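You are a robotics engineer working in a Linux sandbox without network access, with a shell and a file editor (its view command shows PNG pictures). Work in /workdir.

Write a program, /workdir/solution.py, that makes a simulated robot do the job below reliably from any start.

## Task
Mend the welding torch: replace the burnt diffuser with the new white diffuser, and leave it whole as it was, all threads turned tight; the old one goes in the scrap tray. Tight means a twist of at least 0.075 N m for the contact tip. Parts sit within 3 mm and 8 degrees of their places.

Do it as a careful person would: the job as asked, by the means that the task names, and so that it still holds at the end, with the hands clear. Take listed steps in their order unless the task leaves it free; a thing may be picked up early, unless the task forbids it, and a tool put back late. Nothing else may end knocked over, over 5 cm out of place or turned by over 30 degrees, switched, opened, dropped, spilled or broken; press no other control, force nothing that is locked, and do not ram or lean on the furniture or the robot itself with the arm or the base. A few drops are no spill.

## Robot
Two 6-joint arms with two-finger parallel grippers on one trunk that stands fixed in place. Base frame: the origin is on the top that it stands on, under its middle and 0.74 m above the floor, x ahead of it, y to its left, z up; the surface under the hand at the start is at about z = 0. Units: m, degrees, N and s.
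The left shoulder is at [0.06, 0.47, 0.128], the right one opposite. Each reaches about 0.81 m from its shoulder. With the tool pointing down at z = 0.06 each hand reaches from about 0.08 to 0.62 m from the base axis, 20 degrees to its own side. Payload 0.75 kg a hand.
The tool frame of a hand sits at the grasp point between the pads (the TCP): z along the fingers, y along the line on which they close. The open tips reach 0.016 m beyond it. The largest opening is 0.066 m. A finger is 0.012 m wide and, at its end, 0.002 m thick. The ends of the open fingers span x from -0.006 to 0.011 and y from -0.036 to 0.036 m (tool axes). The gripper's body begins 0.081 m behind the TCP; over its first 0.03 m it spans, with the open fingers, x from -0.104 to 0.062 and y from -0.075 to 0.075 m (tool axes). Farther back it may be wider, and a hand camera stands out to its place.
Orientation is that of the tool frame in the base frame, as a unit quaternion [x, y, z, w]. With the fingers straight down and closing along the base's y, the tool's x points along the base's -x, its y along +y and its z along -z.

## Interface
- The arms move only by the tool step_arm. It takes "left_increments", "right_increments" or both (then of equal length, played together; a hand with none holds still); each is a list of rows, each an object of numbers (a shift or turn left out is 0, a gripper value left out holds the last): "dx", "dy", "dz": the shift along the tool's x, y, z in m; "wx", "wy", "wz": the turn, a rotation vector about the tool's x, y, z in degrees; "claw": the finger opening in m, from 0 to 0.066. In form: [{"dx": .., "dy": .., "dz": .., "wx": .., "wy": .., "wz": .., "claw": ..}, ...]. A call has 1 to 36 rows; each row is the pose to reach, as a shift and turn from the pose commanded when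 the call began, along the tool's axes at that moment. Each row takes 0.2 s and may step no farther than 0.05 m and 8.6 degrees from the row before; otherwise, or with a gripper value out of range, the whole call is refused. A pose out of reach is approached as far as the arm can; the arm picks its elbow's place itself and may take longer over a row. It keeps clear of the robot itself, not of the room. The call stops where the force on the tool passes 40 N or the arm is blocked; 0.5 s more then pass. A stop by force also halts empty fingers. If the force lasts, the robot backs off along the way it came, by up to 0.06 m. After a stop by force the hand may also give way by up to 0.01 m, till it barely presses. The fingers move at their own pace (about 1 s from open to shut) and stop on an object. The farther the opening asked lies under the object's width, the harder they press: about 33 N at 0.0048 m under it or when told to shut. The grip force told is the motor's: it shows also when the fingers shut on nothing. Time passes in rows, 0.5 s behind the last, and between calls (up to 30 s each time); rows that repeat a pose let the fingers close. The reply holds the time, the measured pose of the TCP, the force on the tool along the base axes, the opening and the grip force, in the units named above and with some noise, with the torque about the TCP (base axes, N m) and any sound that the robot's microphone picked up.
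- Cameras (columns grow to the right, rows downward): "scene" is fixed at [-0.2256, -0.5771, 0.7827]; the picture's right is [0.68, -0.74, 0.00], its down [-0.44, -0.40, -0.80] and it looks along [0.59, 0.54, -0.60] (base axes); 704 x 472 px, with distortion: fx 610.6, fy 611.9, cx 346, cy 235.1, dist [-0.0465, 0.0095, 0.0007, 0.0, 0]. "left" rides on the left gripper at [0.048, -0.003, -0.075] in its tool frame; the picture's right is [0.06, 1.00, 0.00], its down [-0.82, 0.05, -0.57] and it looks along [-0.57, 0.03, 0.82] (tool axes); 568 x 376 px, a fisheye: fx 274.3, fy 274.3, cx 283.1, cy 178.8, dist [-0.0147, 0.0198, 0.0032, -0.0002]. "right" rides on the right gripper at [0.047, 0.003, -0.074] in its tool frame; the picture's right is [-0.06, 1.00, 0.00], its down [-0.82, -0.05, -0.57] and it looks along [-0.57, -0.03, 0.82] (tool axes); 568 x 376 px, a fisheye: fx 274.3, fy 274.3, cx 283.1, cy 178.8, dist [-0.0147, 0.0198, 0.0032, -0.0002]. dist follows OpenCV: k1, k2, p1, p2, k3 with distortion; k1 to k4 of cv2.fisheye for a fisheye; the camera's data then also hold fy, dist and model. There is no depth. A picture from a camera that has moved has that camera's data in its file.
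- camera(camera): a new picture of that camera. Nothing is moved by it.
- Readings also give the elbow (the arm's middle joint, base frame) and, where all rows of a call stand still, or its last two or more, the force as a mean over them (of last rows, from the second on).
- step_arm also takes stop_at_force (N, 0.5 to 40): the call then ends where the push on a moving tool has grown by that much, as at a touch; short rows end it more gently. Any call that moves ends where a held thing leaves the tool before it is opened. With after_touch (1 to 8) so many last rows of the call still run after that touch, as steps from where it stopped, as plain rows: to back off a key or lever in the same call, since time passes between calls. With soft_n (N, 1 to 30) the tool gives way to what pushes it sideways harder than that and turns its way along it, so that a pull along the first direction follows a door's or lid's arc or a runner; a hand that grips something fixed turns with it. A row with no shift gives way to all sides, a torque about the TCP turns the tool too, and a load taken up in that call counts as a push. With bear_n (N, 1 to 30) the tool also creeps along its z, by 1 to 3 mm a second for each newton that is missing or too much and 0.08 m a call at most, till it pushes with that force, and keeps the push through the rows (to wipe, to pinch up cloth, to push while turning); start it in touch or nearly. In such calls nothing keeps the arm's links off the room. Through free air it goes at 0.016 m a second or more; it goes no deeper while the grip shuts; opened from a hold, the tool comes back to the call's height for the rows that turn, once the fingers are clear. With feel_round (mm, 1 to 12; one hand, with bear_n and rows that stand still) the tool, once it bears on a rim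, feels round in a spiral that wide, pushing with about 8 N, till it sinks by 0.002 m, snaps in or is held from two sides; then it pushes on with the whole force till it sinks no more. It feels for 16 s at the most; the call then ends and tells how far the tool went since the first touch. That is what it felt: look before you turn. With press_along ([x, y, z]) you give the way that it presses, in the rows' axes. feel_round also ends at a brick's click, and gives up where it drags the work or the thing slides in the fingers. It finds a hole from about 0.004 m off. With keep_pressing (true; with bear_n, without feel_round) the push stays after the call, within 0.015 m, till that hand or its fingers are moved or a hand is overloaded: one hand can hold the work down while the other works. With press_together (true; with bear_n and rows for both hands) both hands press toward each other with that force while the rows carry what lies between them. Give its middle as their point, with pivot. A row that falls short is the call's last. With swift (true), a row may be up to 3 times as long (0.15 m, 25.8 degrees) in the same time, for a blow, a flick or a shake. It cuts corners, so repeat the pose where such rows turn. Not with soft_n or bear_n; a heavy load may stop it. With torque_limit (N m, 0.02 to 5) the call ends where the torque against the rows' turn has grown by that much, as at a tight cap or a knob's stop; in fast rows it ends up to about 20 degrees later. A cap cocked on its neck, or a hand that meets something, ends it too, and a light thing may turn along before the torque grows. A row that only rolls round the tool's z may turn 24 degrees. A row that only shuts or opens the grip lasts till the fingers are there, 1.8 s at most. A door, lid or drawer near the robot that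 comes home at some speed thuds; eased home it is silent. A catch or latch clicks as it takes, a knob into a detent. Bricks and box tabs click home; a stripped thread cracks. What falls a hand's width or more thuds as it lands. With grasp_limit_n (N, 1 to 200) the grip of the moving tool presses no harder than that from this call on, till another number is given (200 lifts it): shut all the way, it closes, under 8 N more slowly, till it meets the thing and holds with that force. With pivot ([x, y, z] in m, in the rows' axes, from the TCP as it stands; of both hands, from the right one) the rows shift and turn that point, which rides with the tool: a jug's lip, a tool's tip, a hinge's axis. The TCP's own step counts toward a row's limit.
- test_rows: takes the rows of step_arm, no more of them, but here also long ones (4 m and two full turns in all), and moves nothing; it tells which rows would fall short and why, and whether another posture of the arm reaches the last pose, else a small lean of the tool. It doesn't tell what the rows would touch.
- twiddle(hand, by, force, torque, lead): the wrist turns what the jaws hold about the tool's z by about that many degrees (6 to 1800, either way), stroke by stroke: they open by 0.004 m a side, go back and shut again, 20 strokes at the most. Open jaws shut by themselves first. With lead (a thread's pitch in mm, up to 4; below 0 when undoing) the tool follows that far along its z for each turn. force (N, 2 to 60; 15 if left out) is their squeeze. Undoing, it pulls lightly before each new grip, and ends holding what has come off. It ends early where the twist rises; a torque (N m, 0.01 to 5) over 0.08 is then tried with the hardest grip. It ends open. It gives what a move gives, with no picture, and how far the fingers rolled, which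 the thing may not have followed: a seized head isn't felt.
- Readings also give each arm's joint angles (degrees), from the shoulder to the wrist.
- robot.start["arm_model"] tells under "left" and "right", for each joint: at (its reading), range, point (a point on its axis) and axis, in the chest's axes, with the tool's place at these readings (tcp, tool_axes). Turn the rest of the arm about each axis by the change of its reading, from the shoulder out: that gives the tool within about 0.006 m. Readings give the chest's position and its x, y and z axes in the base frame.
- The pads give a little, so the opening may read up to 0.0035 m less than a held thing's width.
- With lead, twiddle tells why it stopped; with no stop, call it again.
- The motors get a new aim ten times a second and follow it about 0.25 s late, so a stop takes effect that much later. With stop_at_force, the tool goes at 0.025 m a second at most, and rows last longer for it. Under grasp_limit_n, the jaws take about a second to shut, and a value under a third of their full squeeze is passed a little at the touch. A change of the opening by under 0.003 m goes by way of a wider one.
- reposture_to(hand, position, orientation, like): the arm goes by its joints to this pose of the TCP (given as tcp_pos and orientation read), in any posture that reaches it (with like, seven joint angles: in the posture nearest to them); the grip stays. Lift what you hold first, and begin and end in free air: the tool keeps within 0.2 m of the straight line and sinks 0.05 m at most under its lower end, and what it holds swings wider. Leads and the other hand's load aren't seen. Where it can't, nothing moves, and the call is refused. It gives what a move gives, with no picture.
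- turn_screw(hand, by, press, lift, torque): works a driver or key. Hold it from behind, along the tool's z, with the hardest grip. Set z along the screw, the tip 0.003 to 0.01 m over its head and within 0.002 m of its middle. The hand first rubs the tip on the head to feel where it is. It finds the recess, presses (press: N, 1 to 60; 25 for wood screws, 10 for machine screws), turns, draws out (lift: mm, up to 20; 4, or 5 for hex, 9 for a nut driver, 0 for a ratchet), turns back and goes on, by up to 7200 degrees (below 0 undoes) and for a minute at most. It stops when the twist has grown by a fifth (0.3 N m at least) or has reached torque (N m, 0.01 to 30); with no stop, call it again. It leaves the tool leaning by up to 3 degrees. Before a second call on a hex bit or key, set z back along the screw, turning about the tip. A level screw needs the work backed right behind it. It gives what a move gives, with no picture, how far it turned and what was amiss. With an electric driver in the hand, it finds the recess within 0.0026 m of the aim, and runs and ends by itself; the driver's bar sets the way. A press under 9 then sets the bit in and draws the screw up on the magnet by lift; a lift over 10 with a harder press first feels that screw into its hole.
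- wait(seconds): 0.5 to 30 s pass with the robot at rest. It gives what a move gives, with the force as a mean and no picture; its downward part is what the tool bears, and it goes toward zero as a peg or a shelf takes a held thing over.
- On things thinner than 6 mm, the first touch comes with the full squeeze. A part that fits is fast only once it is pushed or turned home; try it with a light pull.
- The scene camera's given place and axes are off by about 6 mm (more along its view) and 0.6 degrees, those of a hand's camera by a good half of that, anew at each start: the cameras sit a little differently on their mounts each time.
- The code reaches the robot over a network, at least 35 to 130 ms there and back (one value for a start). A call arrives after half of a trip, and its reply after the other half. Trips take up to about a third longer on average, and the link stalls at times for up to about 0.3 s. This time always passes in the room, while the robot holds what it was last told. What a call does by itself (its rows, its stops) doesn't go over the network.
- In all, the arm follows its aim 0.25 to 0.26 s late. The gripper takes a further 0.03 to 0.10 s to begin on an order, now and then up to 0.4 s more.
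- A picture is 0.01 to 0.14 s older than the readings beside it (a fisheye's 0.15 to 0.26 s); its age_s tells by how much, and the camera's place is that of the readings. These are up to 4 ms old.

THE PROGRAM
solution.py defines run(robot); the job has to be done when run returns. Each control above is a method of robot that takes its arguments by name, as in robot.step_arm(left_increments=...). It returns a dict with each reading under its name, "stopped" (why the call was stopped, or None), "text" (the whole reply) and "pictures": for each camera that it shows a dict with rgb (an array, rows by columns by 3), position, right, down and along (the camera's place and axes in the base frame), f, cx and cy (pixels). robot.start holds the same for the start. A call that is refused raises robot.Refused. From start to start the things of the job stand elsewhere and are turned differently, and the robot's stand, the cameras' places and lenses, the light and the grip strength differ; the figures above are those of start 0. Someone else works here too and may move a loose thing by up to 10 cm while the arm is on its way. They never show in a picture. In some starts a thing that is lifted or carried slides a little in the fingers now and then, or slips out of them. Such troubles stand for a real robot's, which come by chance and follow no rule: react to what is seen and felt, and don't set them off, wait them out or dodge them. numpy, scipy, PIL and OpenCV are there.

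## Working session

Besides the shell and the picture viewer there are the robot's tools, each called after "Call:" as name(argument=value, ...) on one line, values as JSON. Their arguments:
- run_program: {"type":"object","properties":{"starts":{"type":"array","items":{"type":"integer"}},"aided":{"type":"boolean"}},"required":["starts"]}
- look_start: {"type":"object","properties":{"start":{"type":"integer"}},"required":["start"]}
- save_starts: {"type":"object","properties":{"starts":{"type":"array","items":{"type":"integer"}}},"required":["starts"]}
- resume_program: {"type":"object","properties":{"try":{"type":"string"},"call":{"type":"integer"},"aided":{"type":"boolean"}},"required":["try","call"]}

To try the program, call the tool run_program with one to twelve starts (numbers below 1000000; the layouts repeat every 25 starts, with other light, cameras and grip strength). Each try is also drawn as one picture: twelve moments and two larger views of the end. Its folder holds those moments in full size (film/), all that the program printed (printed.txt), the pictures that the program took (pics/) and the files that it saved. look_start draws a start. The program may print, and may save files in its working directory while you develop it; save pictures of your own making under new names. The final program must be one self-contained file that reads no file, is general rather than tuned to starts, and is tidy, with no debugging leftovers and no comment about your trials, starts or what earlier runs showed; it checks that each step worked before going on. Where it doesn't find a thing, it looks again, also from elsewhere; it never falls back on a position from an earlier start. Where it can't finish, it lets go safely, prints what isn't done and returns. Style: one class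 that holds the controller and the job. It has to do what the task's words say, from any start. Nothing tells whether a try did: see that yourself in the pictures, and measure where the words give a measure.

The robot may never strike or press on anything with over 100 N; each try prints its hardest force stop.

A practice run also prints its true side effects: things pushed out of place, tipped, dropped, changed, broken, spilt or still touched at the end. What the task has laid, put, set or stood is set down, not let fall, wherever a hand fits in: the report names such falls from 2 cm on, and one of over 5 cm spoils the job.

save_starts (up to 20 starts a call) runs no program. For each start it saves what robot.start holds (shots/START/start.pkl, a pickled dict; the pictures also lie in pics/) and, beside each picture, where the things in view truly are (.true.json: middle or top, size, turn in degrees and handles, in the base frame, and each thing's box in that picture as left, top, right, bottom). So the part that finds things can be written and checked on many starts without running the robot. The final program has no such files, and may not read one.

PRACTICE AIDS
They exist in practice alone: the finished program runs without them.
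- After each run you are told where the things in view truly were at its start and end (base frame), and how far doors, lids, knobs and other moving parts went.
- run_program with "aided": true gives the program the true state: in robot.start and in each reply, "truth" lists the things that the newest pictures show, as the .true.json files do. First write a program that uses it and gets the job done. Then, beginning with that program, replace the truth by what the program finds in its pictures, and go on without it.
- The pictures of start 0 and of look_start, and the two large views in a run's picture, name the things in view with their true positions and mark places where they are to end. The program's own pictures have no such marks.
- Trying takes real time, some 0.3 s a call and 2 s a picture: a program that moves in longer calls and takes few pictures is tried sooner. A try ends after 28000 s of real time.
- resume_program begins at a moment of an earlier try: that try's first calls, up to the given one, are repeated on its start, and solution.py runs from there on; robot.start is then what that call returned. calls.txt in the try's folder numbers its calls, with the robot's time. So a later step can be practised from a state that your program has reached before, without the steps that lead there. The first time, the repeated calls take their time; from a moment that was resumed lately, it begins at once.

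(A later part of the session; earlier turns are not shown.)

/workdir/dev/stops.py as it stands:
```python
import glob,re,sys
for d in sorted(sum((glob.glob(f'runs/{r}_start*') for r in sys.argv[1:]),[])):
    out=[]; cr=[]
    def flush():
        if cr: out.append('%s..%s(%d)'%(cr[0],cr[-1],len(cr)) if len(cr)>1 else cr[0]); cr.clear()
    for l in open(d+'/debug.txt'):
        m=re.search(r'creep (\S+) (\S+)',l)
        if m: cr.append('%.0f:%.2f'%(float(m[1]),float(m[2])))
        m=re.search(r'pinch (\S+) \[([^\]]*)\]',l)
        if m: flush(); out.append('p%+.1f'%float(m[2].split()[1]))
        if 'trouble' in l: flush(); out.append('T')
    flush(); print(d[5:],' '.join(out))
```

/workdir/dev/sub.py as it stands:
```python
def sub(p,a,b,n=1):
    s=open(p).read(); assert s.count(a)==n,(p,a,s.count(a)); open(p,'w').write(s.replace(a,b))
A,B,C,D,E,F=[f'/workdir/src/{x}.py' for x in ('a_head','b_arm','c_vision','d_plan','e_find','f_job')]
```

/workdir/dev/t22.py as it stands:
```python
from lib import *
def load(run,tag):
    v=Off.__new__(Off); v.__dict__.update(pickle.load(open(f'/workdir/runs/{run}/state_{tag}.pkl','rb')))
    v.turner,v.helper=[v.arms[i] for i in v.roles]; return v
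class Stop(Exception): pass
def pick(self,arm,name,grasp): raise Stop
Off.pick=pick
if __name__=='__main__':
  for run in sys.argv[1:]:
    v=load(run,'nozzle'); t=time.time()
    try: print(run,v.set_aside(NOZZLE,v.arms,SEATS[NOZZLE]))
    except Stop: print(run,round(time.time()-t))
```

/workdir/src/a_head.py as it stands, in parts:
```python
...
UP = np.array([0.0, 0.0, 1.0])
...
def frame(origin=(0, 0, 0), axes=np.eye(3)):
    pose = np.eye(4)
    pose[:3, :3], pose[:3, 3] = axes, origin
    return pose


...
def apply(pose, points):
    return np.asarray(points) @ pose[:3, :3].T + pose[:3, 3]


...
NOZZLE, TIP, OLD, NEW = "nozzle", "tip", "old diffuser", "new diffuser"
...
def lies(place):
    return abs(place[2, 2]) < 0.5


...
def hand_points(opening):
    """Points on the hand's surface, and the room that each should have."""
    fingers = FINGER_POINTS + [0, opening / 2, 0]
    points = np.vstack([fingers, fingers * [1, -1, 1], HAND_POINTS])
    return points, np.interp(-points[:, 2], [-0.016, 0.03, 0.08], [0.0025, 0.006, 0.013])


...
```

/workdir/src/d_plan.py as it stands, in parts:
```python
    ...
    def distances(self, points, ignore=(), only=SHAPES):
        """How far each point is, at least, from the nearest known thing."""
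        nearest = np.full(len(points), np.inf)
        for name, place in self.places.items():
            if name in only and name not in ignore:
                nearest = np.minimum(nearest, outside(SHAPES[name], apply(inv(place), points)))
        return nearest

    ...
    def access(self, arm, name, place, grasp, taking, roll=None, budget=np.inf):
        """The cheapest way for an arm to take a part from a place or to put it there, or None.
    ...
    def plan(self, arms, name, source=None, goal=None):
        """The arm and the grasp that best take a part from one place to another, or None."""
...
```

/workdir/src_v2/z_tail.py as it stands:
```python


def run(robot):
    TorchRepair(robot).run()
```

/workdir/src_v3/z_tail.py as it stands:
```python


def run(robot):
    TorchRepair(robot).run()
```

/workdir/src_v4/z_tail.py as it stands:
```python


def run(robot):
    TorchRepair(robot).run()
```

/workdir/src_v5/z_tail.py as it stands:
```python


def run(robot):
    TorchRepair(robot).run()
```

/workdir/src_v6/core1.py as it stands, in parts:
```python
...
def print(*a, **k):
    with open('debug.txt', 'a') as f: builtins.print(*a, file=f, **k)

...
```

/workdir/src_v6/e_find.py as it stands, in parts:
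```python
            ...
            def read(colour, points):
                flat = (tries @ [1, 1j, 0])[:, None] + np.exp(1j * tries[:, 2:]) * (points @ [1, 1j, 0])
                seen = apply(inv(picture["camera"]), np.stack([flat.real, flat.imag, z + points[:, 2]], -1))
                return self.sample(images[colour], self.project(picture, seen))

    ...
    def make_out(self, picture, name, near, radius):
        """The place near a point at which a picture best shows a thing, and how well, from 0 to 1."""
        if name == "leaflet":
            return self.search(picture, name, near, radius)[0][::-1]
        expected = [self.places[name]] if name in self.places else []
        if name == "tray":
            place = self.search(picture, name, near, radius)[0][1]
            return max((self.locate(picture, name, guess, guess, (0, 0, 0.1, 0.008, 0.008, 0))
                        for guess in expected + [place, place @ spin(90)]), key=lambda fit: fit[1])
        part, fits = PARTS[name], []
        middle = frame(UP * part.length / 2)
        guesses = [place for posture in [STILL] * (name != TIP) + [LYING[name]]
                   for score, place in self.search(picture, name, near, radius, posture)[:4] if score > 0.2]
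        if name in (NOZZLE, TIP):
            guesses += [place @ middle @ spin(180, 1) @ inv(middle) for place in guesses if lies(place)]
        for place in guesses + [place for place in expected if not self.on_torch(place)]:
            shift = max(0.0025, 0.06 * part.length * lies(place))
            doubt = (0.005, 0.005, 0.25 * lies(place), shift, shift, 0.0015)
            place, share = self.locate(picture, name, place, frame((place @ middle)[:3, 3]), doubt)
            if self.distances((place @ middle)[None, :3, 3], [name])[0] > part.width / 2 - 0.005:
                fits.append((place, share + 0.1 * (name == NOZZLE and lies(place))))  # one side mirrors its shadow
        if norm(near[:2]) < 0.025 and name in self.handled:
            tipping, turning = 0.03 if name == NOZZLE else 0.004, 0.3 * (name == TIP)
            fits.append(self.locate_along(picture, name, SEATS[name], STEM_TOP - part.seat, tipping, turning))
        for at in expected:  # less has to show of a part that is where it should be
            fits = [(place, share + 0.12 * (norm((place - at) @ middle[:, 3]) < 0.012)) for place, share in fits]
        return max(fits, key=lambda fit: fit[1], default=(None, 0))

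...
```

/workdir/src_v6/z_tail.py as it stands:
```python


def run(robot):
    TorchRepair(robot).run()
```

```bash
cd /workdir && cat > dev/t24.py <<'EOF'
from t22 import *
rng=np.random.default_rng(1)
for run in sys.argv[1:]:
    v=load(run,'surveyed'); v.quiet=True
    true=frame((-.0953,.1554,0))
    for k in range(7):
        d=np.r_[rng.normal(size=2)*.0007,rng.uniform(-.0015,.0003)]
        out=[]
        for clamp in (0,1):
            est=frame(d*[1,1,1-clamp*(d[2]<0)])@true; v.places[NEW]=est
            p=v.plan(v.arms,NEW,est)
            if not p: out.append('NONE'); continue
            a=v.access(p.arm,NEW,est,p.grasp,True); v.places[NEW]=true
            pose=true@inv(est)@a.pose
            mm=min(v.distances(apply(pose,hand_points(o)[0]),[NEW]).min() for o in np.linspace(.02,a.opening,6))
            out.append('lean %d cost %.1f open %.3f true %.1f mm'%(p.lean,p.cost,a.opening,mm*1e3))
        print(run,(d*1e3).round(1),*out,sep=' | ',flush=True)
EOF
cd dev && (python3 t24.py 044_start122 > /tmp/a.txt & python3 t24.py 040_start72 > /tmp/b.txt; wait); cat /tmp/a.txt /tmp/b.txt
```

```text
Traceback (most recent call last):
  File "/workdir/dev/t24.py", line 4, in <module>
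    v=load(run,'surveyed'); v.quiet=True
  File "/workdir/dev/t22.py", line 4, in load
    v.turner,v.helper=[v.arms[i] for i in v.roles]; return v
                       ~~~~~~^^^
TypeError: list indices must be integers or slices, not NoneType
Traceback (most recent call last):
  File "/workdir/dev/t24.py", line 4, in <module>
    v=load(run,'surveyed'); v.quiet=True
  File "/workdir/dev/t22.py", line 4, in load
    v.turner,v.helper=[v.arms[i] for i in v.roles]; return v
                       ~~~~~~^^^
TypeError: list indices must be integers or slices, not NoneType
```

```bash
cd /workdir/dev && sed -i 's/v.arms\[i\] for i in v.roles/v.arms[i or 0] for i in v.roles/' t22.py && (timeout 560 python3 t24.py 044_start122 > /tmp/a.txt & timeout 560 python3 t24.py 040_start72 > /tmp/b.txt; wait); cat /tmp/a.txt /tmp/b.txt
```

```text
044_start122 | [ 0.2  0.6 -1.2] | lean 15 cost 2.7 open 0.065 true 3.3 mm | lean 15 cost 2.6 open 0.065 true 3.3 mm
044_start122 | [-0.9  0.6 -0.7] | lean 0 cost 2.3 open 0.033 true 2.4 mm | lean 0 cost 2.3 open 0.033 true 2.4 mm
044_start122 | [-0.4  0.4 -0.5] | lean 15 cost 2.7 open 0.065 true 3.3 mm | lean 15 cost 2.7 open 0.065 true 3.3 mm
044_start122 | [ 0.2  0.  -0.5] | lean 15 cost 2.5 open 0.065 true 3.3 mm | lean 15 cost 2.5 open 0.065 true 3.3 mm
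044_start122 | [-0.5 -0.1 -1. ] | lean 15 cost 2.6 open 0.065 true 3.3 mm | lean 15 cost 2.6 open 0.065 true 3.3 mm
044_start122 | [ 0.4  0.  -0.8] | lean 15 cost 2.5 open 0.065 true 3.3 mm | lean 15 cost 2.5 open 0.065 true 3.3 mm
044_start122 | [-0.5 -0.2 -0.1] | lean 15 cost 2.6 open 0.065 true 3.3 mm | lean 15 cost 2.6 open 0.065 true 3.3 mm
040_start72 | [ 0.2  0.6 -1.2] | NONE | lean 0 cost 3.1 open 0.051 true 2.4 mm
040_start72 | [-0.9  0.6 -0.7] | lean -15 cost 2.6 open 0.033 true 2.0 mm | lean -15 cost 2.6 open 0.033 true 2.0 mm
040_start72 | [-0.4  0.4 -0.5] | lean 0 cost 6.0 open 0.041 true 2.4 mm | lean 0 cost 3.1 open 0.051 true 2.4 mm
040_start72 | [ 0.2  0.  -0.5] | lean 0 cost 6.2 open 0.041 true 2.4 mm | lean 0 cost 3.1 open 0.051 true 2.4 mm
040_start72 | [-0.5 -0.1 -1. ] | lean 0 cost 5.2 open 0.041 true 2.4 mm | lean 0 cost 3.1 open 0.051 true 2.4 mm
040_start72 | [ 0.4  0.  -0.8] | NONE | lean 0 cost 3.1 open 0.051 true 2.4 mm
040_start72 | [-0.5 -0.2 -0.1] | lean 0 cost 3.3 open 0.051 true 2.4 mm | lean 0 cost 3.1 open 0.051 true 2.4 mm
```

```bash
cd /workdir && cat > /tmp/ed.py <<'EOF'
exec(open('/workdir/dev/sub.py').read())
sub(E, '''            if self.distances((place @ middle)[None, :3, 3], [name])[0] > part.width / 2 - 0.005:
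''', '''            sunk = (part.width if lies(place) else part.length) / 2 - (place @ middle)[2, 3]
            place = frame(UP * max(sunk, 0)) @ place
            if self.distances((place @ middle)[None, :3, 3], [name])[0] > part.width / 2 - 0.005:
''')
EOF
grep -c "sunk" src/e_find.py; python3 /tmp/ed.py; grep -n "sunk" src/e_find.py; cat dev/mockall.sh; timeout 570 bash dev/mockall.sh 2>&1 | cut -c1-200
```

```text
0
121:            sunk = (part.width if lies(place) else part.length) / 2 - (place @ middle)[2, 3]
122:            place = frame(UP * max(sunk, 0)) @ place
cd /workdir
OMP_NUM_THREADS=1 timeout 570 python3 dev/mock.py 0 1 2 3 4 5 6 7 8 9 10 11 > /tmp/m1.txt 2>&1 &  OMP_NUM_THREADS=1 timeout 570 python3 dev/mock.py 12 13 14 15 16 17 18 19 20 21 22 23 24 > /tmp/m2.txt 2>&1; wait; cat /tmp/m1.txt /tmp/m2.txt | cut -c1-230
0 ok  sim 776s calls 548 pics 31 cpu 65 worst 0.38 (478, 'left', array([-0.   ,  0.002,  0.148])) | new l 33 3.52;noz l 0 0.01;old r 42 1.14;new r 42 1.03
1 ok  sim 706s calls 497 pics 28 cpu 22 worst 0.89  | noz l 0 0.03;old r 15 0.31;new r -25 1.03
2 ok  sim 790s calls 554 pics 31 cpu 92 worst 0.44 (13, 'left', array([0.045, 0.04 , 0.061])) | new l 57 6.02;noz l 0 0.05;old r 42 1.15;new r 42 1.05
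3 ok  sim 723s calls 512 pics 28 cpu 23 worst 0.32 (414, 'left', array([ 0.002, -0.001,  0.148])) | noz l 15 0.26;old r 25 0.68;new r -33 1.1
4 ok  sim 784s calls 559 pics 31 cpu 43 worst 0.34 (465, 'left', array([ 0.002, -0.   ,  0.148])) | new l 57 3.05;noz l 0 0.01;old r 33 0.95;new r 33 0.63
5 ok  sim 755s calls 544 pics 31 cpu 23 worst -0.11 (435, 'right', array([-0.   ,  0.004,  0.148])) | noz r 15 0.26;old l 42 0.78;new l 25 0.63;old r 0 0.03
6 ok  sim 743s calls 533 pics 31 cpu 19 worst 1.02  | new l 0 0.0;noz l 0 0.0;old r 25 0.69;new r 25 0.45
7 ok  sim 733s calls 513 pics 28 cpu 21 worst 1.03  | noz l 15 0.26;old l 42 0.96;new l 0 0.02
8 ok  sim 742s calls 524 pics 31 cpu 34 worst 0.99  | new l 0 1.01;noz l 0 0.01;old r 15 0.35;new r 15 0.27
9 ok  sim 706s calls 502 pics 28 cpu 23 worst 0.88  | noz l 15 0.26;old r 0 0.02;new r 33 0.67
10 ok  sim 721s calls 515 pics 31 cpu 40 worst 0.91  | new l 0 0.01;noz l 0 0.01;old r 15 0.31;new r 42 1.63
11 ok  sim 697s calls 489 pics 28 cpu 16 worst 1.06  | noz l 0 0.01;old r 15 0.39;new r 15 0.28
12 ok  sim 771s calls 555 pics 31 cpu 24 worst 0.22 (461, 'left', array([ 0.002, -0.   ,  0.148])) | new l -15 0.44;noz l 0 0.02;old r 33 0.94;new r 33 0.68
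13 ok  sim 706s calls 500 pics 28 cpu 23 worst 1.04  | noz l 15 0.26;old r 0 0.01;new r 15 0.43
14 ok  sim 746s calls 533 pics 28 cpu 35 worst 0.57  | noz l 0 0.06;old r 25 0.74;new r 25 2.39
15 ok  sim 691s calls 489 pics 28 cpu 20 worst 1.06  | noz l 0 0.01;old r 15 0.36;new r 25 0.43
16 ok  sim 746s calls 523 pics 28 cpu 21 worst -0.49 (365, 'right', array([-0.004, -0.003,  0.148])) | noz l 15 0.26;old l 50 1.94;new l 0 0.04
17 ok  sim 726s calls 517 pics 31 cpu 20 worst 0.80  | new l 0 0.03;noz l 0 0.03;old r 33 0.96;new r 33 0.58
18 ok  sim 742s calls 530 pics 31 cpu 61 worst 1.04  | new l -33 2.12;noz l 15 0.28;old r 0 0.06;new r 15 0.28
19 ok  sim 764s calls 548 pics 31 cpu 34 worst 0.34 (451, 'left', array([ 0.002, -0.001,  0.148])) | new l 15 1.05;noz l 15 0.25;old r 25 0.69;new r 25 0.43
20 ok  sim 748s calls 536 pics 31 cpu 24 worst 1.01  | new l 0 0.01;noz l 0 0.01;old r 15 0.3;new r 15 0.26
21 ok  sim 750s calls 537 pics 31 cpu 20 worst 0.87  | new l 0 0.04;noz l 0 0.04;old r 25 0.71;new r 25 0.44
22 ok  sim 732s calls 520 pics 31 cpu 82 worst 0.67  | new l 0 2.77;noz l 0 0.01;old r 33 0.96;new r 33 0.58
23 ok  sim 767s calls 551 pics 31 cpu 24 worst 0.59  | new l 0 0.29;noz l 0 0.05;old r 25 0.71;new r 25 0.43
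24 ok  sim 755s calls 541 pics 31 cpu 20 worst -0.26 (445, 'left', array([ 0.004, -0.001,  0.148])) | new l 0 0.02;noz l 15 0.26;old r 25 0.69;new r 25 0.45
```

```bash
cd /workdir && sed -n 1,40p dev/mock.py | cut -c1-220; grep -h "carry new" runs/04[0-4]_start{52,77,50,75,54,79,89,64,68,78,53,60,85}/debug.txt 2>/dev/null | cut -c1-100
```

```text
"""Kinematic mock: no pictures; look/spot/find_fixture use the truth. Tests logic, reach and clearances."""
exec(open('/workdir/dev/lib.py').read())
from scipy.spatial.transform import Rotation
import traceback,re,io,contextlib
class Refused(Exception): pass
class Mock:
    Refused=Refused
    def __init__(s,i):
        s.start=start(i); s.v=v=blank(i); v.quiet=True; T=truth(i); o=np.array(T['gas nozzle']['centre'])*[1,1,0]; s.t=0; s.calls=0; s.pics=0
        rng=np.random.default_rng(i)
        for a in v.arms: a.base=frame(-o); a.error[:6]=np.radians(rng.normal(size=6)*[1,1,1,2,1.5,1.5]); a.q=v.joints(a); a.w=.066; a.u=a.q.copy()
        l=T['torch leaflet']; w=T['white diffuser']; c=np.array(w['centre'])-o
        v.places={'base':STILL,'torch':STILL,'tray':frame((-.05,-.24,0)),'leaflet':frame(np.array(l['centre'])*[1,1,0]-o)@spin(l['yaw']+90)@frame((-.0965,0,0)),**{n:SEATS[n] for n in (NOZZLE,TIP,OLD)}}
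        v.places[NEW]=frame(c-[0,0,.012]) if w['tilt']<45 else frame((c[0],c[1],.01))@spin(-80)@spin(90,1)@spin(90)@frame((0,0,-.012))
        s.thread=1440; s.over=0; s.fz={'left':0,'right':0}; s.worst=9; s.reply()
    def reply(s,text=''):
        v=s.v; r=dict(v.now,stopped=None,text=text,time_s=s.t); s.calls+=1
        for a in v.arms:
            P=v.forward(a,a.q)[0]; r[a.name+'_tcp_pos']=P[:3,3].tolist(); r[a.name+'_orientation']=Rotation.from_matrix(P[:3,:3]).as_quat().tolist()
            r[a.name+'_joint angles']=np.insert(np.degrees(a.q*a.signs),2,0).tolist(); r[a.name+'_grip_width']=a.w
            r[a.name+'_wrist_force']=[0,0,s.fz[a.name]]; r[a.name+'_wrist_torque']=[0,0,0.03+(0.3 if a.part==TIP and s.thread>=1440 else 0)]
        v.now=r; return r
    def ik(s,a,P,q):
        for _ in range(12):
            at,J,_=s.v.forward(a,q); g=gap(at,P)
            if norm(g)<1e-7: break
            q=q+np.linalg.solve(J.T@J+1e-8*np.eye(6),J.T@g)
        assert norm(g)<1e-3 and (q>a.limits[:,0]).all() and (q<a.limits[:,1]).all(),('short',np.degrees(q))
        return q
    def follow(s,a,u):
        v=s.v; B=v.stiction(a,a.q); q=np.clip(a.q,u-B[1],u-B[0]); a.u=u
        s.fz[a.name]=0
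        if a.part:
            P=v.pose(a,q)@a.grasp; on=norm(P[:2,3])<(.0025 if a.part==TIP else .006) and P[2,3]>.08 or (a.part==TIP and s.thread>5)
            floor=(PARTS[a.part].seat if on else .004 if P[1,3]<-.17 and P[1,3]>-.3 and abs(P[0,3]+.05)<.05 else 0)
            if a.part==TIP and not on and norm(P[:2,3])<.009 and P[2,3]>.1: floor=STEM_TOP
            if a.part==TIP and on:
                s.thread=min(1440,max(0,s.thread-np.degrees(q[5]-a.q[5]))) if P[2,3]<.147 or s.thread>5 else 0
                if s.thread>5: q=s.ik(a,inv(frame(a.error[12:])@a.base)@frame(-P[:3,3]*[1,1,0])@v.pose(a,q),q+a.error[:6])-a.error[:6]
                floor=.14+(1440-s.thread)/360*PITCH
[23 53s] carry new diffuser left 57 6.69 [-112.  -25.    0.]
[214 351s] carry new diffuser right 42 1.05 [  0.   0. 125.]
[23 52s] carry new diffuser left 57 6.24 [-140.  -16.    0.]
[227 370s] carry new diffuser right 42 1.03 [  0.   0. 125.]
[23 54s] carry new diffuser left -25 3.67 [-139.  -22.    0.]
[221 365s] carry new diffuser right 42 1.07 [  0.   0. 125.]
[23 54s] carry new diffuser left -25 5.49 [-135.  -10.    0.]
[210 353s] carry new diffuser right 42 1.04 [  0.   0. 125.]
[23 52s] carry new diffuser left 57 3.42 [-117.   10.    0.]
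[226 347s] carry new diffuser right 33 0.68 [  0.   0. 125.]
[23 53s] carry new diffuser left 57 3.34 [-117.   16.    0.]
[210 330s] carry new diffuser right 33 0.67 [  0.   0. 125.]
[180 275s] carry new diffuser right 25 1.47 [  0.   0. 125.]
[182 299s] carry new diffuser right 25 1.48 [  0.   0. 125.]
[195 321s] carry new diffuser left -25 1.87 [  0.   0. 125.]
[185 293s] carry new diffuser right -33 1.2 [  0.   0. 125.]
[197 298s] carry new diffuser right -33 1.21 [  0.   0. 125.]
[23 54s] carry new diffuser left 0 0.0 [ 85. 135.   0.]
[215 329s] carry new diffuser right 42 1.31 [  0.   0. 125.]
[23 53s] carry new diffuser left 0 0.0 [ 70. 146.   0.]
[229 335s] carry new diffuser right 50 1.73 [  0.   0. 125.]
```

```bash
cd /workdir/dev && cat > t25.py <<'EOF'
from t22 import *
rng=np.random.default_rng(2)
for run,true in [(a.split(':')[0],frame([float(x) for x in a.split(':')[1].split(',')])) for a in sys.argv[1:]]:
    v=load(run,'surveyed'); v.quiet=True; est0=v.places[NEW]
    for k in range(6):
        d=np.r_[rng.normal(size=2)*.0007,rng.uniform(-.001,.0005)]
        est=frame(d)@true if k else est0; v.places[NEW]=est
        p=v.plan(v.arms,NEW,est)
        if not p: print(run,((est-true)[:3,3]*1e3).round(1),'NONE',flush=True); continue
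        a=v.access(p.arm,NEW,est,p.grasp,True); v.places[NEW]=true
        pose=frame((true-est)[:3,3])@a.pose
        mm=min(v.distances(apply(pose,hand_points(o)[0]),[NEW]).min() for o in np.linspace(.02,a.opening,6))
        print(run,((est-true)[:3,3]*1e3).round(1),p.arm.name,'lean %d cost %.1f open %.3f true %.1f mm'%(p.lean,p.cost,a.opening,mm*1e3),flush=True)
EOF
(OMP_NUM_THREADS=1 timeout 560 python3 t25.py 042_start77:.025,-.013,.008 040_start52:.025,-.013,.008 > /tmp/a.txt & OMP_NUM_THREADS=1 timeout 560 python3 t25.py 042_start75:.044,-.024,.008 040_start50:.044,-.024,.008 044_start89:-.003,-.097,.008 > /tmp/b.txt; wait); cat /tmp/a.txt /tmp/b.txt
```

```text
042_start77 [ 0.3 -0.1 -0.8] left lean 64 cost 4.5 open 0.033 true 5.6 mm
042_start77 [-1.7  1.3  0.1] left lean 64 cost 4.3 open 0.033 true 5.6 mm
042_start77 [-0.2  0.5 -0.6] left lean 64 cost 4.5 open 0.033 true 5.6 mm
042_start77 [-0.4  0.7 -0.8] left lean 64 cost 4.5 open 0.033 true 5.6 mm
042_start77 [-0.2 -0.6 -0.4] left lean 64 cost 4.4 open 0.033 true 5.6 mm
042_start77 [-0.1  0.4  0. ] left lean 64 cost 4.3 open 0.033 true 5.6 mm
040_start52 [ 0.1  0.2 -0. ] left lean 64 cost 4.3 open 0.033 true 5.6 mm
040_start52 [0.1 0.2 0.2] left lean 64 cost 4.3 open 0.033 true 5.6 mm
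040_start52 [-0.7  0.5 -0.3] left lean 64 cost 4.4 open 0.033 true 5.6 mm
040_start52 [-1.1 -1.2 -0.8] left lean 64 cost 4.5 open 0.033 true 5.6 mm
040_start52 [0.6 0.1 0. ] left lean 64 cost 4.3 open 0.033 true 5.6 mm
040_start52 [ 0.5  0.1 -0.4] left lean 64 cost 4.4 open 0.033 true 5.6 mm
042_start75 [ 0.3 -0.2 -0.2] left lean 64 cost 5.1 open 0.041 true 2.1 mm
042_start75 [-1.7  1.3  0.1] left lean -25 cost 4.1 open 0.033 true 0.3 mm
042_start75 [-0.2  0.5 -0.6] left lean 64 cost 4.8 open 0.033 true 1.5 mm
042_start75 [-0.4  0.7 -0.8] left lean 64 cost 4.8 open 0.033 true 1.5 mm
042_start75 [-0.2 -0.6 -0.4] left lean -25 cost 4.5 open 0.033 true 2.0 mm
042_start75 [-0.1  0.4  0. ] left lean 64 cost 4.8 open 0.033 true 1.5 mm
040_start50 [ 0.6 -0.1 -0.2] left lean -25 cost 3.7 open 0.033 true 1.8 mm
040_start50 [0.1 0.2 0.2] left lean 64 cost 4.7 open 0.033 true 1.5 mm
040_start50 [-0.7  0.5 -0.3] left lean 64 cost 4.8 open 0.033 true 1.5 mm
040_start50 [-1.1 -1.2 -0.8] left lean 25 cost 5.5 open 0.033 true 3.4 mm
040_start50 [0.6 0.1 0. ] left lean -25 cost 4.5 open 0.033 true 2.0 mm
040_start50 [ 0.5  0.1 -0.4] left lean 64 cost 4.6 open 0.033 true 1.5 mm
044_start89 [-0.2 -0.5  0.1] right lean 25 cost 2.3 open 0.033 true 1.6 mm
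044_start89 [-0.3  0.2 -0.1] right lean 25 cost 2.6 open 0.033 true 2.0 mm
044_start89 [-0.5 -0.8  0. ] right lean 25 cost 1.5 open 0.033 true 2.0 mm
044_start89 [ 0.7 -0.2 -0.7] right lean 25 cost 2.2 open 0.033 true 2.0 mm
044_start89 [-1.3  0.8  0.1] right lean 25 cost 3.3 open 0.033 true 2.0 mm
044_start89 [-1.   0.1  0.3] right lean 25 cost 2.5 open 0.033 true 2.0 mm
```

```bash
cd /workdir && python3 dev/build.py dev
```

```text
1711 lines
```

Call:
run_program(starts=[147,172,169,194,102,127,100,125,114,104,93,112])

```text
start 147: the program ran to its end; ended at 712 s after 465 calls; force stops 0; side effects: none; picture: runs/045_start147/film.png
truly, at the start (base frame, m): white diffuser middle [0.165, 0.305, 0.012], turned -153.0 degrees; contact tip middle [0.26, 0.15, 0.163], turned -90.0 degrees; gas nozzle middle [0.26, 0.15, 0.145], turned -90.0 degrees; torch scrap top [0.21, -0.09, 0.004], turned -90.0 degrees; torch leaflet middle [0.52, 0.217, 0.133], turned -94.0 degrees
truly, at the end (base frame, m): contact tip middle [0.26, 0.15, 0.163], turned 147.0 degrees; gas nozzle middle [0.26, 0.15, 0.146], turned -94.0 degrees; burnt diffuser middle [0.21, -0.087, 0.016], turned -62.0 degrees; torch scrap top [0.21, -0.09, 0.004], turned -90.0 degrees; torch leaflet middle [0.52, 0.217, 0.133], turned -94.0 degrees
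The torch is mended.

start 172: the program ran to its end; ended at 693 s after 457 calls; force stops 0; side effects: none; picture: runs/045_start172/film.png
truly, at the start (base frame, m): white diffuser middle [0.165, 0.305, 0.012], turned -153.0 degrees; contact tip middle [0.26, 0.15, 0.163], turned -90.0 degrees; gas nozzle middle [0.26, 0.15, 0.145], turned -90.0 degrees; torch scrap top [0.21, -0.09, 0.004], turned -90.0 degrees; torch leaflet middle [0.52, 0.217, 0.133], turned -94.0 degrees
truly, at the end (base frame, m): contact tip middle [0.26, 0.15, 0.163], turned 129.0 degrees; gas nozzle middle [0.26, 0.15, 0.146], turned -104.0 degrees; burnt diffuser middle [0.21, -0.087, 0.016], turned -50.0 degrees; torch scrap top [0.21, -0.09, 0.004], turned -90.0 degrees
The torch is mended.

start 169: the program ran to its end; ended at 783 s after 521 calls; force stops 0; side effects: none; picture: runs/045_start169/film.png
truly, at the start (base frame, m): white diffuser middle [0.264, 0.22, 0.012], turned -4.0 degrees; contact tip middle [0.36, 0.05, 0.163], turned -90.0 degrees; gas nozzle middle [0.36, 0.05, 0.145], turned -90.0 degrees; torch scrap top [0.31, -0.19, 0.004], turned -90.0 degrees; torch leaflet middle [0.55, 0.161, 0.133], turned -91.0 degrees; scrap tray middle [0.31, -0.19, 0.015], turned -90.0 degrees
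truly, at the end (base frame, m): contact tip middle [0.36, 0.05, 0.163], turned 150.0 degrees; gas nozzle middle [0.361, 0.049, 0.145], turned -89.0 degrees; burnt diffuser middle [0.313, -0.19, 0.016], turned -100.0 degrees; torch scrap top [0.31, -0.19, 0.004], turned -90.0 degrees; scrap tray middle [0.31, -0.19, 0.015], turned -90.0 degrees
The torch is mended.

start 194: the program ran to its end; ended at 884 s after 493 calls; force stops 0; side effects: none; picture: runs/045_start194/film.png
truly, at the start (base frame, m): white diffuser middle [0.264, 0.22, 0.012], turned -4.0 degrees; contact tip middle [0.36, 0.05, 0.163], turned -90.0 degrees; gas nozzle middle [0.36, 0.05, 0.145], turned -90.0 degrees; torch scrap top [0.31, -0.19, 0.004], turned -90.0 degrees; scrap tray middle [0.31, -0.19, 0.015], turned -90.0 degrees; torch leaflet middle [0.55, 0.161, 0.133], turned -91.0 degrees
truly, at the end (base frame, m): gas nozzle middle [0.359, 0.049, 0.146], turned 113.0 degrees; burnt diffuser middle [0.312, -0.188, 0.016], turned -108.0 degrees; torch scrap top [0.31, -0.19, 0.004], turned -90.0 degrees; scrap tray middle [0.31, -0.19, 0.015], turned -90.0 degrees
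Trouble: the nozzle slipped out of the fingers
Trouble: the left arm was stopped
The torch is mended.

start 102: the program ran to its end; ended at 770 s after 479 calls; force stops 0; side effects: none; picture: runs/045_start102/film.png
truly, at the start (base frame, m): white diffuser middle [0.335, 0.137, 0.02], turned 96.0 degrees; contact tip middle [0.31, 0.15, 0.163], turned -90.0 degrees; gas nozzle middle [0.31, 0.15, 0.145], turned -90.0 degrees; torch scrap top [0.26, -0.09, 0.004], turned -90.0 degrees; torch leaflet middle [0.523, 0.208, 0.133], turned -91.0 degrees
truly, at the end (base frame, m): contact tip middle [0.31, 0.15, 0.163], turned 150.0 degrees; gas nozzle middle [0.31, 0.149, 0.145], turned -94.0 degrees; burnt diffuser middle [0.261, -0.088, 0.016], turned 129.0 degrees; torch scrap top [0.26, -0.09, 0.004], turned -90.0 degrees; torch leaflet middle [0.523, 0.208, 0.133], turned -91.0 degrees
The torch is mended.

start 127: the program ran to its end; ended at 708 s after 460 calls; force stops 0; side effects: none; picture: runs/045_start127/film.png
truly, at the start (base frame, m): white diffuser middle [0.335, 0.137, 0.02], turned 96.0 degrees; contact tip middle [0.31, 0.15, 0.163], turned -90.0 degrees; gas nozzle middle [0.31, 0.15, 0.145], turned -90.0 degrees; torch scrap top [0.26, -0.09, 0.004], turned -90.0 degrees; torch leaflet middle [0.523, 0.208, 0.133], turned -91.0 degrees
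truly, at the end (base frame, m): contact tip middle [0.31, 0.15, 0.163], turned 122.0 degrees; gas nozzle middle [0.31, 0.15, 0.146], turned -94.0 degrees; burnt diffuser middle [0.261, -0.089, 0.016], turned 120.0 degrees; torch scrap top [0.26, -0.09, 0.004], turned -90.0 degrees; torch leaflet middle [0.523, 0.208, 0.133], turned -91.0 degrees
The torch is mended.

start 100: the program ran to its end; ended at 766 s after 496 calls; force stops 0; side effects: none; picture: runs/045_start100/film.png
truly, at the start (base frame, m): white diffuser middle [0.354, 0.126, 0.02], turned -41.0 degrees; contact tip middle [0.31, 0.15, 0.163], turned -90.0 degrees; gas nozzle middle [0.31, 0.15, 0.145], turned -90.0 degrees; torch scrap top [0.26, -0.09, 0.004], turned -90.0 degrees; torch leaflet middle [0.513, 0.069, 0.133], turned -92.0 degrees
truly, at the end (base frame, m): contact tip middle [0.31, 0.15, 0.163], turned 123.0 degrees; gas nozzle middle [0.311, 0.149, 0.145], turned -177.0 degrees; burnt diffuser middle [0.26, -0.09, 0.016], turned 20.0 degrees; torch scrap top [0.26, -0.09, 0.004], turned -90.0 degrees
Trouble: the left arm was stopped
Trouble: the nozzle slipped out of the fingers
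The torch is mended.

start 125: the program ran to its end; ended at 668 s after 444 calls; force stops 0; side effects: none; picture: runs/045_start125/film.png
truly, at the start (base frame, m): white diffuser middle [0.354, 0.126, 0.02], turned -41.0 degrees; contact tip middle [0.31, 0.15, 0.163], turned -90.0 degrees; gas nozzle middle [0.31, 0.15, 0.145], turned -90.0 degrees; torch scrap top [0.26, -0.09, 0.004], turned -90.0 degrees; torch leaflet middle [0.513, 0.069, 0.133], turned -92.0 degrees
truly, at the end (base frame, m): contact tip middle [0.31, 0.15, 0.163], turned 137.0 degrees; gas nozzle middle [0.31, 0.15, 0.145], turned -94.0 degrees; burnt diffuser middle [0.261, -0.09, 0.016], turned 21.0 degrees; torch scrap top [0.26, -0.09, 0.004], turned -90.0 degrees
The torch is mended.

start 114: the program ran to its end; ended at 610 s after 411 calls; force stops 0; side effects: none; picture: runs/045_start114/film.png
truly, at the start (base frame, m): white diffuser middle [0.257, 0.003, 0.02], turned 95.0 degrees; contact tip middle [0.26, 0.1, 0.163], turned -90.0 degrees; gas nozzle middle [0.26, 0.1, 0.145], turned -90.0 degrees; torch scrap top [0.21, -0.14, 0.004], turned -90.0 degrees; torch leaflet middle [0.429, 0.115, 0.133], turned -93.0 degrees; scrap tray middle [0.21, -0.14, 0.015], turned -90.0 degrees
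truly, at the end (base frame, m): contact tip middle [0.26, 0.1, 0.163], turned 149.0 degrees; gas nozzle middle [0.26, 0.099, 0.145], turned -98.0 degrees; burnt diffuser middle [0.211, -0.138, 0.016], turned -129.0 degrees; torch scrap top [0.21, -0.14, 0.004], turned -90.0 degrees; scrap tray middle [0.21, -0.14, 0.015], turned -90.0 degrees
The torch is mended.

start 104: the program ran to its end; ended at 781 s after 500 calls; force stops 0; side effects: none; picture: runs/045_start104/film.png
truly, at the start (base frame, m): white diffuser middle [0.352, 0.163, 0.009], turned -169.0 degrees; contact tip middle [0.36, 0.1, 0.163], turned -90.0 degrees; gas nozzle middle [0.36, 0.1, 0.145], turned -90.0 degrees; torch scrap top [0.31, -0.14, 0.004], turned -90.0 degrees; torch leaflet middle [0.587, 0.128, 0.133], turned -94.0 degrees
truly, at the end (base frame, m): contact tip middle [0.36, 0.1, 0.163], turned 149.0 degrees; gas nozzle middle [0.36, 0.1, 0.146], turned -100.0 degrees; burnt diffuser middle [0.31, -0.138, 0.016], turned -57.0 degrees; torch scrap top [0.31, -0.14, 0.004], turned -90.0 degrees; scrap tray middle [0.31, -0.14, 0.015], turned -90.0 degrees
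Trouble: the new diffuser is no longer where it was
The torch is mended.

start 93: the program ran to its end; ended at 721 s after 463 calls; force stops 0; side effects: none; picture: runs/045_start93/film.png
truly, at the start (base frame, m): white diffuser middle [0.281, 0.05, 0.012], turned 22.0 degrees; contact tip middle [0.26, 0.0, 0.163], turned -90.0 degrees; gas nozzle middle [0.26, 0.0, 0.145], turned -90.0 degrees; torch scrap top [0.21, -0.24, 0.004], turned -90.0 degrees; scrap tray middle [0.21, -0.24, 0.015], turned -90.0 degrees; torch leaflet middle [0.54, 0.039, 0.133], turned -90.0 degrees
truly, at the end (base frame, m): white diffuser middle [0.26, 0.0, 0.137], turned -42.0 degrees; gas nozzle middle [0.26, 0.0, 0.145], turned -94.0 degrees; burnt diffuser middle [0.209, -0.238, 0.016], turned -62.0 degrees; torch scrap top [0.21, -0.24, 0.004], turned -90.0 degrees; scrap tray middle [0.21, -0.24, 0.015], turned -90.0 degrees
The torch is mended.

start 112: the program ran to its end; ended at 652 s after 460 calls; force stops 0; side effects: none; picture: runs/045_start112/film.png
truly, at the start (base frame, m): white diffuser middle [0.438, 0.155, 0.012], turned -164.0 degrees; contact tip middle [0.36, 0.1, 0.163], turned -90.0 degrees; gas nozzle middle [0.36, 0.1, 0.145], turned -90.0 degrees; torch scrap top [0.31, -0.14, 0.004], turned -90.0 degrees; torch leaflet middle [0.635, 0.038, 0.133], turned -95.0 degrees
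truly, at the end (base frame, m): contact tip middle [0.36, 0.1, 0.163], turned 139.0 degrees; gas nozzle middle [0.36, 0.1, 0.145], turned -94.0 degrees; burnt diffuser middle [0.311, -0.136, 0.016], turned -141.0 degrees; torch scrap top [0.31, -0.14, 0.004], turned -90.0 degrees; scrap tray middle [0.31, -0.14, 0.015], turned -90.0 degrees
The torch is mended.
```

```bash
cd /workdir; python3 dev/stops.py 045; for s in 194 100; do echo == $s; grep -nE "trouble|MARK|TEXT|carry|grip (noz|new|old)|spotted|tour" runs/045_start$s/debug.txt | grep -v "torque grew" | cut -c1-190; done
```

```text
045_start100 p-0.7 p-0.6 p+0.1 p-0.1 119:0.18..153:0.32(7) T T
045_start102 p-0.1 p-0.2 p-0.0 119:0.14..124:0.32(4)
045_start104 T p+0.1 p-0.5 p-0.7 p+0.5 p+0.1 114:0.12..127:0.33(8)
045_start112 p-0.2 p+0.2 114:0.15..136:0.35(7)
045_start114 p-0.0 p+0.0 112:0.12..125:0.27(8)
045_start125 p-0.0 p+0.1 114:0.11..138:0.38(7)
045_start127 p-0.0 p-0.3 p-0.0 117:0.15..153:0.40(7)
045_start147 p+0.1 p+0.2 p-0.7 p-0.7 129:0.35
045_start169 p-0.0 p+0.9 p-0.1 184:0.35 p-0.2 p+0.6 p+0.1 106:0.11..121:0.30(9)
045_start172 p-0.2 p-0.0 113:0.13..146:0.34(7)
045_start194 T T p-0.2 p-0.1 110:0.12..124:0.25(8)
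045_start93 p+0.3 p+0.3 p+0.2 115:0.15..156:0.39(7)
== 194
128:[23 55s] MARK surveyed call 23 cpu 14
129:[23 55s] carry new diffuser left 0 1.82 [-115.   25.    0.]
143:[27 90s] spotted new diffuser 1.02 [-96.4 170.3   0.1] [-0. -0.  1.]
151:[33 99s] grip new diffuser 0.0181
186:[54 125s] spotted new diffuser 0.97 [-115.    23.5    0. ] [-0. -0.  1.]
187:[54 125s] MARK nozzle call 54 cpu 41
188:[54 125s] carry nozzle left 15 0.26 [ 36. 113.   0.]
206:[70 149s] grip nozzle 0.0263
208:[72 150s]   TEXT step_arm None ['heard: pop']
226:[87 170s] trouble the nozzle slipped out of the fingers
227:[89 172s]   TEXT step_arm stopped in row 1 (left hand): the held thing left the tool; the commanded pose is now the measured one ['stopped in row 1 (left hand): the held thing left the t
228:[91 174s] trouble the left arm was stopped
241:[97 180s] tour nozzle 0.6 None
251:[100 188s] tour nozzle 0.61 [ 89.2 212.3  13.5]
267:[104 201s] tour nozzle 0.61 [ 89.2 212.3  13.5]
282:[107 210s] tour nozzle 0.61 [ 89.2 212.3  13.5]
297:[111 223s] tour nozzle 0.61 [ 89.2 212.3  13.5]
315:[114 231s] tour nozzle 0.61 [ 89.2 212.3  13.5]
331:[117 239s] tour nozzle 0.61 [ 89.2 212.3  13.5]
349:[120 247s] tour nozzle 0.61 [ 89.2 212.3  13.5]
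360:[123 255s] tour nozzle 0.63 [ 86.8 213.7  13.5]
373:[126 263s] tour nozzle 0.7 [ 88.6 212.5  13.5]
385:[130 275s] tour nozzle 0.7 [ 88.6 212.5  13.5]
397:[133 283s] tour nozzle 0.7 [ 88.6 212.5  13.5]
410:[136 291s] tour nozzle 0.7 [ 88.6 212.5  13.5]
422:[139 299s] tour nozzle 0.7 [ 88.6 212.5  13.5]
434:[142 307s] tour nozzle 0.7 [ 88.6 212.5  13.5]
449:[145 315s] tour nozzle 0.7 [ 88.6 212.5  13.5]
468:[149 326s] tour nozzle 0.7 [ 88.6 212.5  13.5]
482:[152 334s] tour nozzle 0.7 [ 88.6 212.5  13.5]
496:[155 342s] tour nozzle 0.7 [ 88.6 212.5  13.5]
510:[158 351s] tour nozzle 0.7 [ 88.6 212.5  13.5]
525:[161 359s] tour nozzle 0.7 [ 88.6 212.5  13.5]
541:[164 367s] tour nozzle 0.7 [ 88.6 212.5  13.5]
542:[164 367s] MARK unscrew call 164 cpu 78
584:[236 471s] MARK old call 236 cpu 79
585:[236 471s] carry old diffuser right 25 0.7 [ -51. -240.    4.]
599:[248 492s] grip old diffuser 0.0174
613:[256 502s] spotted tray 0.78 [ -51.6 -241.6    0. ] [-0. -0.  1.]
645:[271 521s] spotted old diffuser 0.99 [ -48.3 -241.     3.3] [-0. -0.  1.]
653:[274 527s] spotted tray 0.77 [ -52.  -241.9    0. ] [-0.  0.  1.]
654:[274 527s] MARK new call 274 cpu 86
655:[274 527s] carry new diffuser right 25 0.44 [  0.   0. 125.]
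670:[277 532s] spotted new diffuser 1.04 [-115.2   24.1    0. ] [-0. -0.  1.]
681:[286 545s] grip new diffuser 0.0174
738:[318 583s] spotted new diffuser 1.0 [ -0.1  -0.3 126. ] [-0. -0.  1.]
739:[318 583s] MARK screw call 318 cpu 92
783:[373 696s] MARK centre call 373 cpu 93
830:[431 775s] MARK close call 431 cpu 94
831:[431 775s] carry nozzle left 64 2.24 [  0.   0. 103.]
847:[434 798s] spotted nozzle 0.96 [ 89.8 211.4  13.5] [-0.79  0.61 -0.  ]
854:[439 806s] grip nozzle 0.0262
917:[483 867s]   TEXT step_arm None ['heard: snap']
939:[492 877s] spotted nozzle 0.95 [  0.1   0.2 102.8] [-0.01 -0.01  1.  ]
== 100
126:[23 52s] MARK surveyed call 23 cpu 13
127:[23 52s] carry new diffuser left -25 2.83 [-136.  -10.    0.]
143:[27 94s] spotted new diffuser 0.86 [ 44.5 -24.1   7.6] [ 0. -0.  1.]
149:[31 100s] grip new diffuser 0.018
181:[50 122s] spotted new diffuser 0.81 [-136.2   -9.3    0. ] [-0.  0.  1.]
182:[50 122s] MARK nozzle call 50 cpu 52
183:[50 122s] carry nozzle left 0 0.03 [ 43. 111.   0.]
201:[66 144s] grip nozzle 0.0258
203:[68 146s]   TEXT step_arm None ['heard: pop']
244:[98 182s] spotted nozzle 0.93 [ 43.9 110.2   0. ] [ 0. -0.  1.]
245:[98 182s] MARK unscrew call 98 cpu 57
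283:[166 279s] MARK old call 166 cpu 58
284:[166 279s] carry old diffuser right 42 1.18 [ -49. -241.    4.]
299:[179 301s] grip old diffuser 0.0174
312:[186 310s] spotted tray 0.89 [ -51.9 -241.4    0. ] [0. 0. 1.]
341:[203 334s] spotted old diffuser 0.98 [ -52.2 -241.2    4.3] [ 0. -0.  1.]
361:[212 358s] tour tray 0.69 [ -50.9 -241.5    0. ]
362:[212 358s] MARK new call 212 cpu 66
363:[212 358s] carry new diffuser right 42 1.05 [  0.   0. 125.]
378:[215 364s] spotted new diffuser 1.01 [-138.2   -9.     0. ] [-0. -0.  1.]
386:[221 374s] grip new diffuser 0.0183
442:[266 427s] spotted new diffuser 1.04 [ -0.   -0.7 125.5] [-0. -0.  1.]
443:[266 427s] MARK screw call 266 cpu 72
509:[331 552s] MARK centre call 331 cpu 75
571:[403 646s] MARK close call 403 cpu 76
572:[403 646s] carry nozzle left 0 0.04 [  0.   0. 103.]
587:[406 650s] spotted nozzle 0.91 [ 43.7 110.4   0. ] [ 0. -0.  1.]
598:[415 662s] grip nozzle 0.0261
604:[421 669s]   TEXT step_arm stopped in row 3 (left hand): the held thing left the tool; the commanded pose is now the measured one ['stopped in row 3 (left hand): the held thing left the 
605:[423 672s] trouble the left arm was stopped
606:[424 673s] trouble the nozzle slipped out of the fingers
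627:[436 685s] tour nozzle 0.78 [ 42.5 106.7   0.1]
628:[436 685s] MARK close call 436 cpu 80
629:[436 685s] carry nozzle left 0 0.12 [  0.   0. 103.]
646:[439 691s] spotted nozzle 0.95 [ 42.6 106.6   0. ] [0. 0. 1.]
657:[448 704s] grip nozzle 0.0258
700:[487 751s]   TEXT step_arm None ['heard: snap']
733:[495 760s] spotted nozzle 1.01 [ -0.2   0.5 102.2] [ 0.01 -0.01  1.  ]
```

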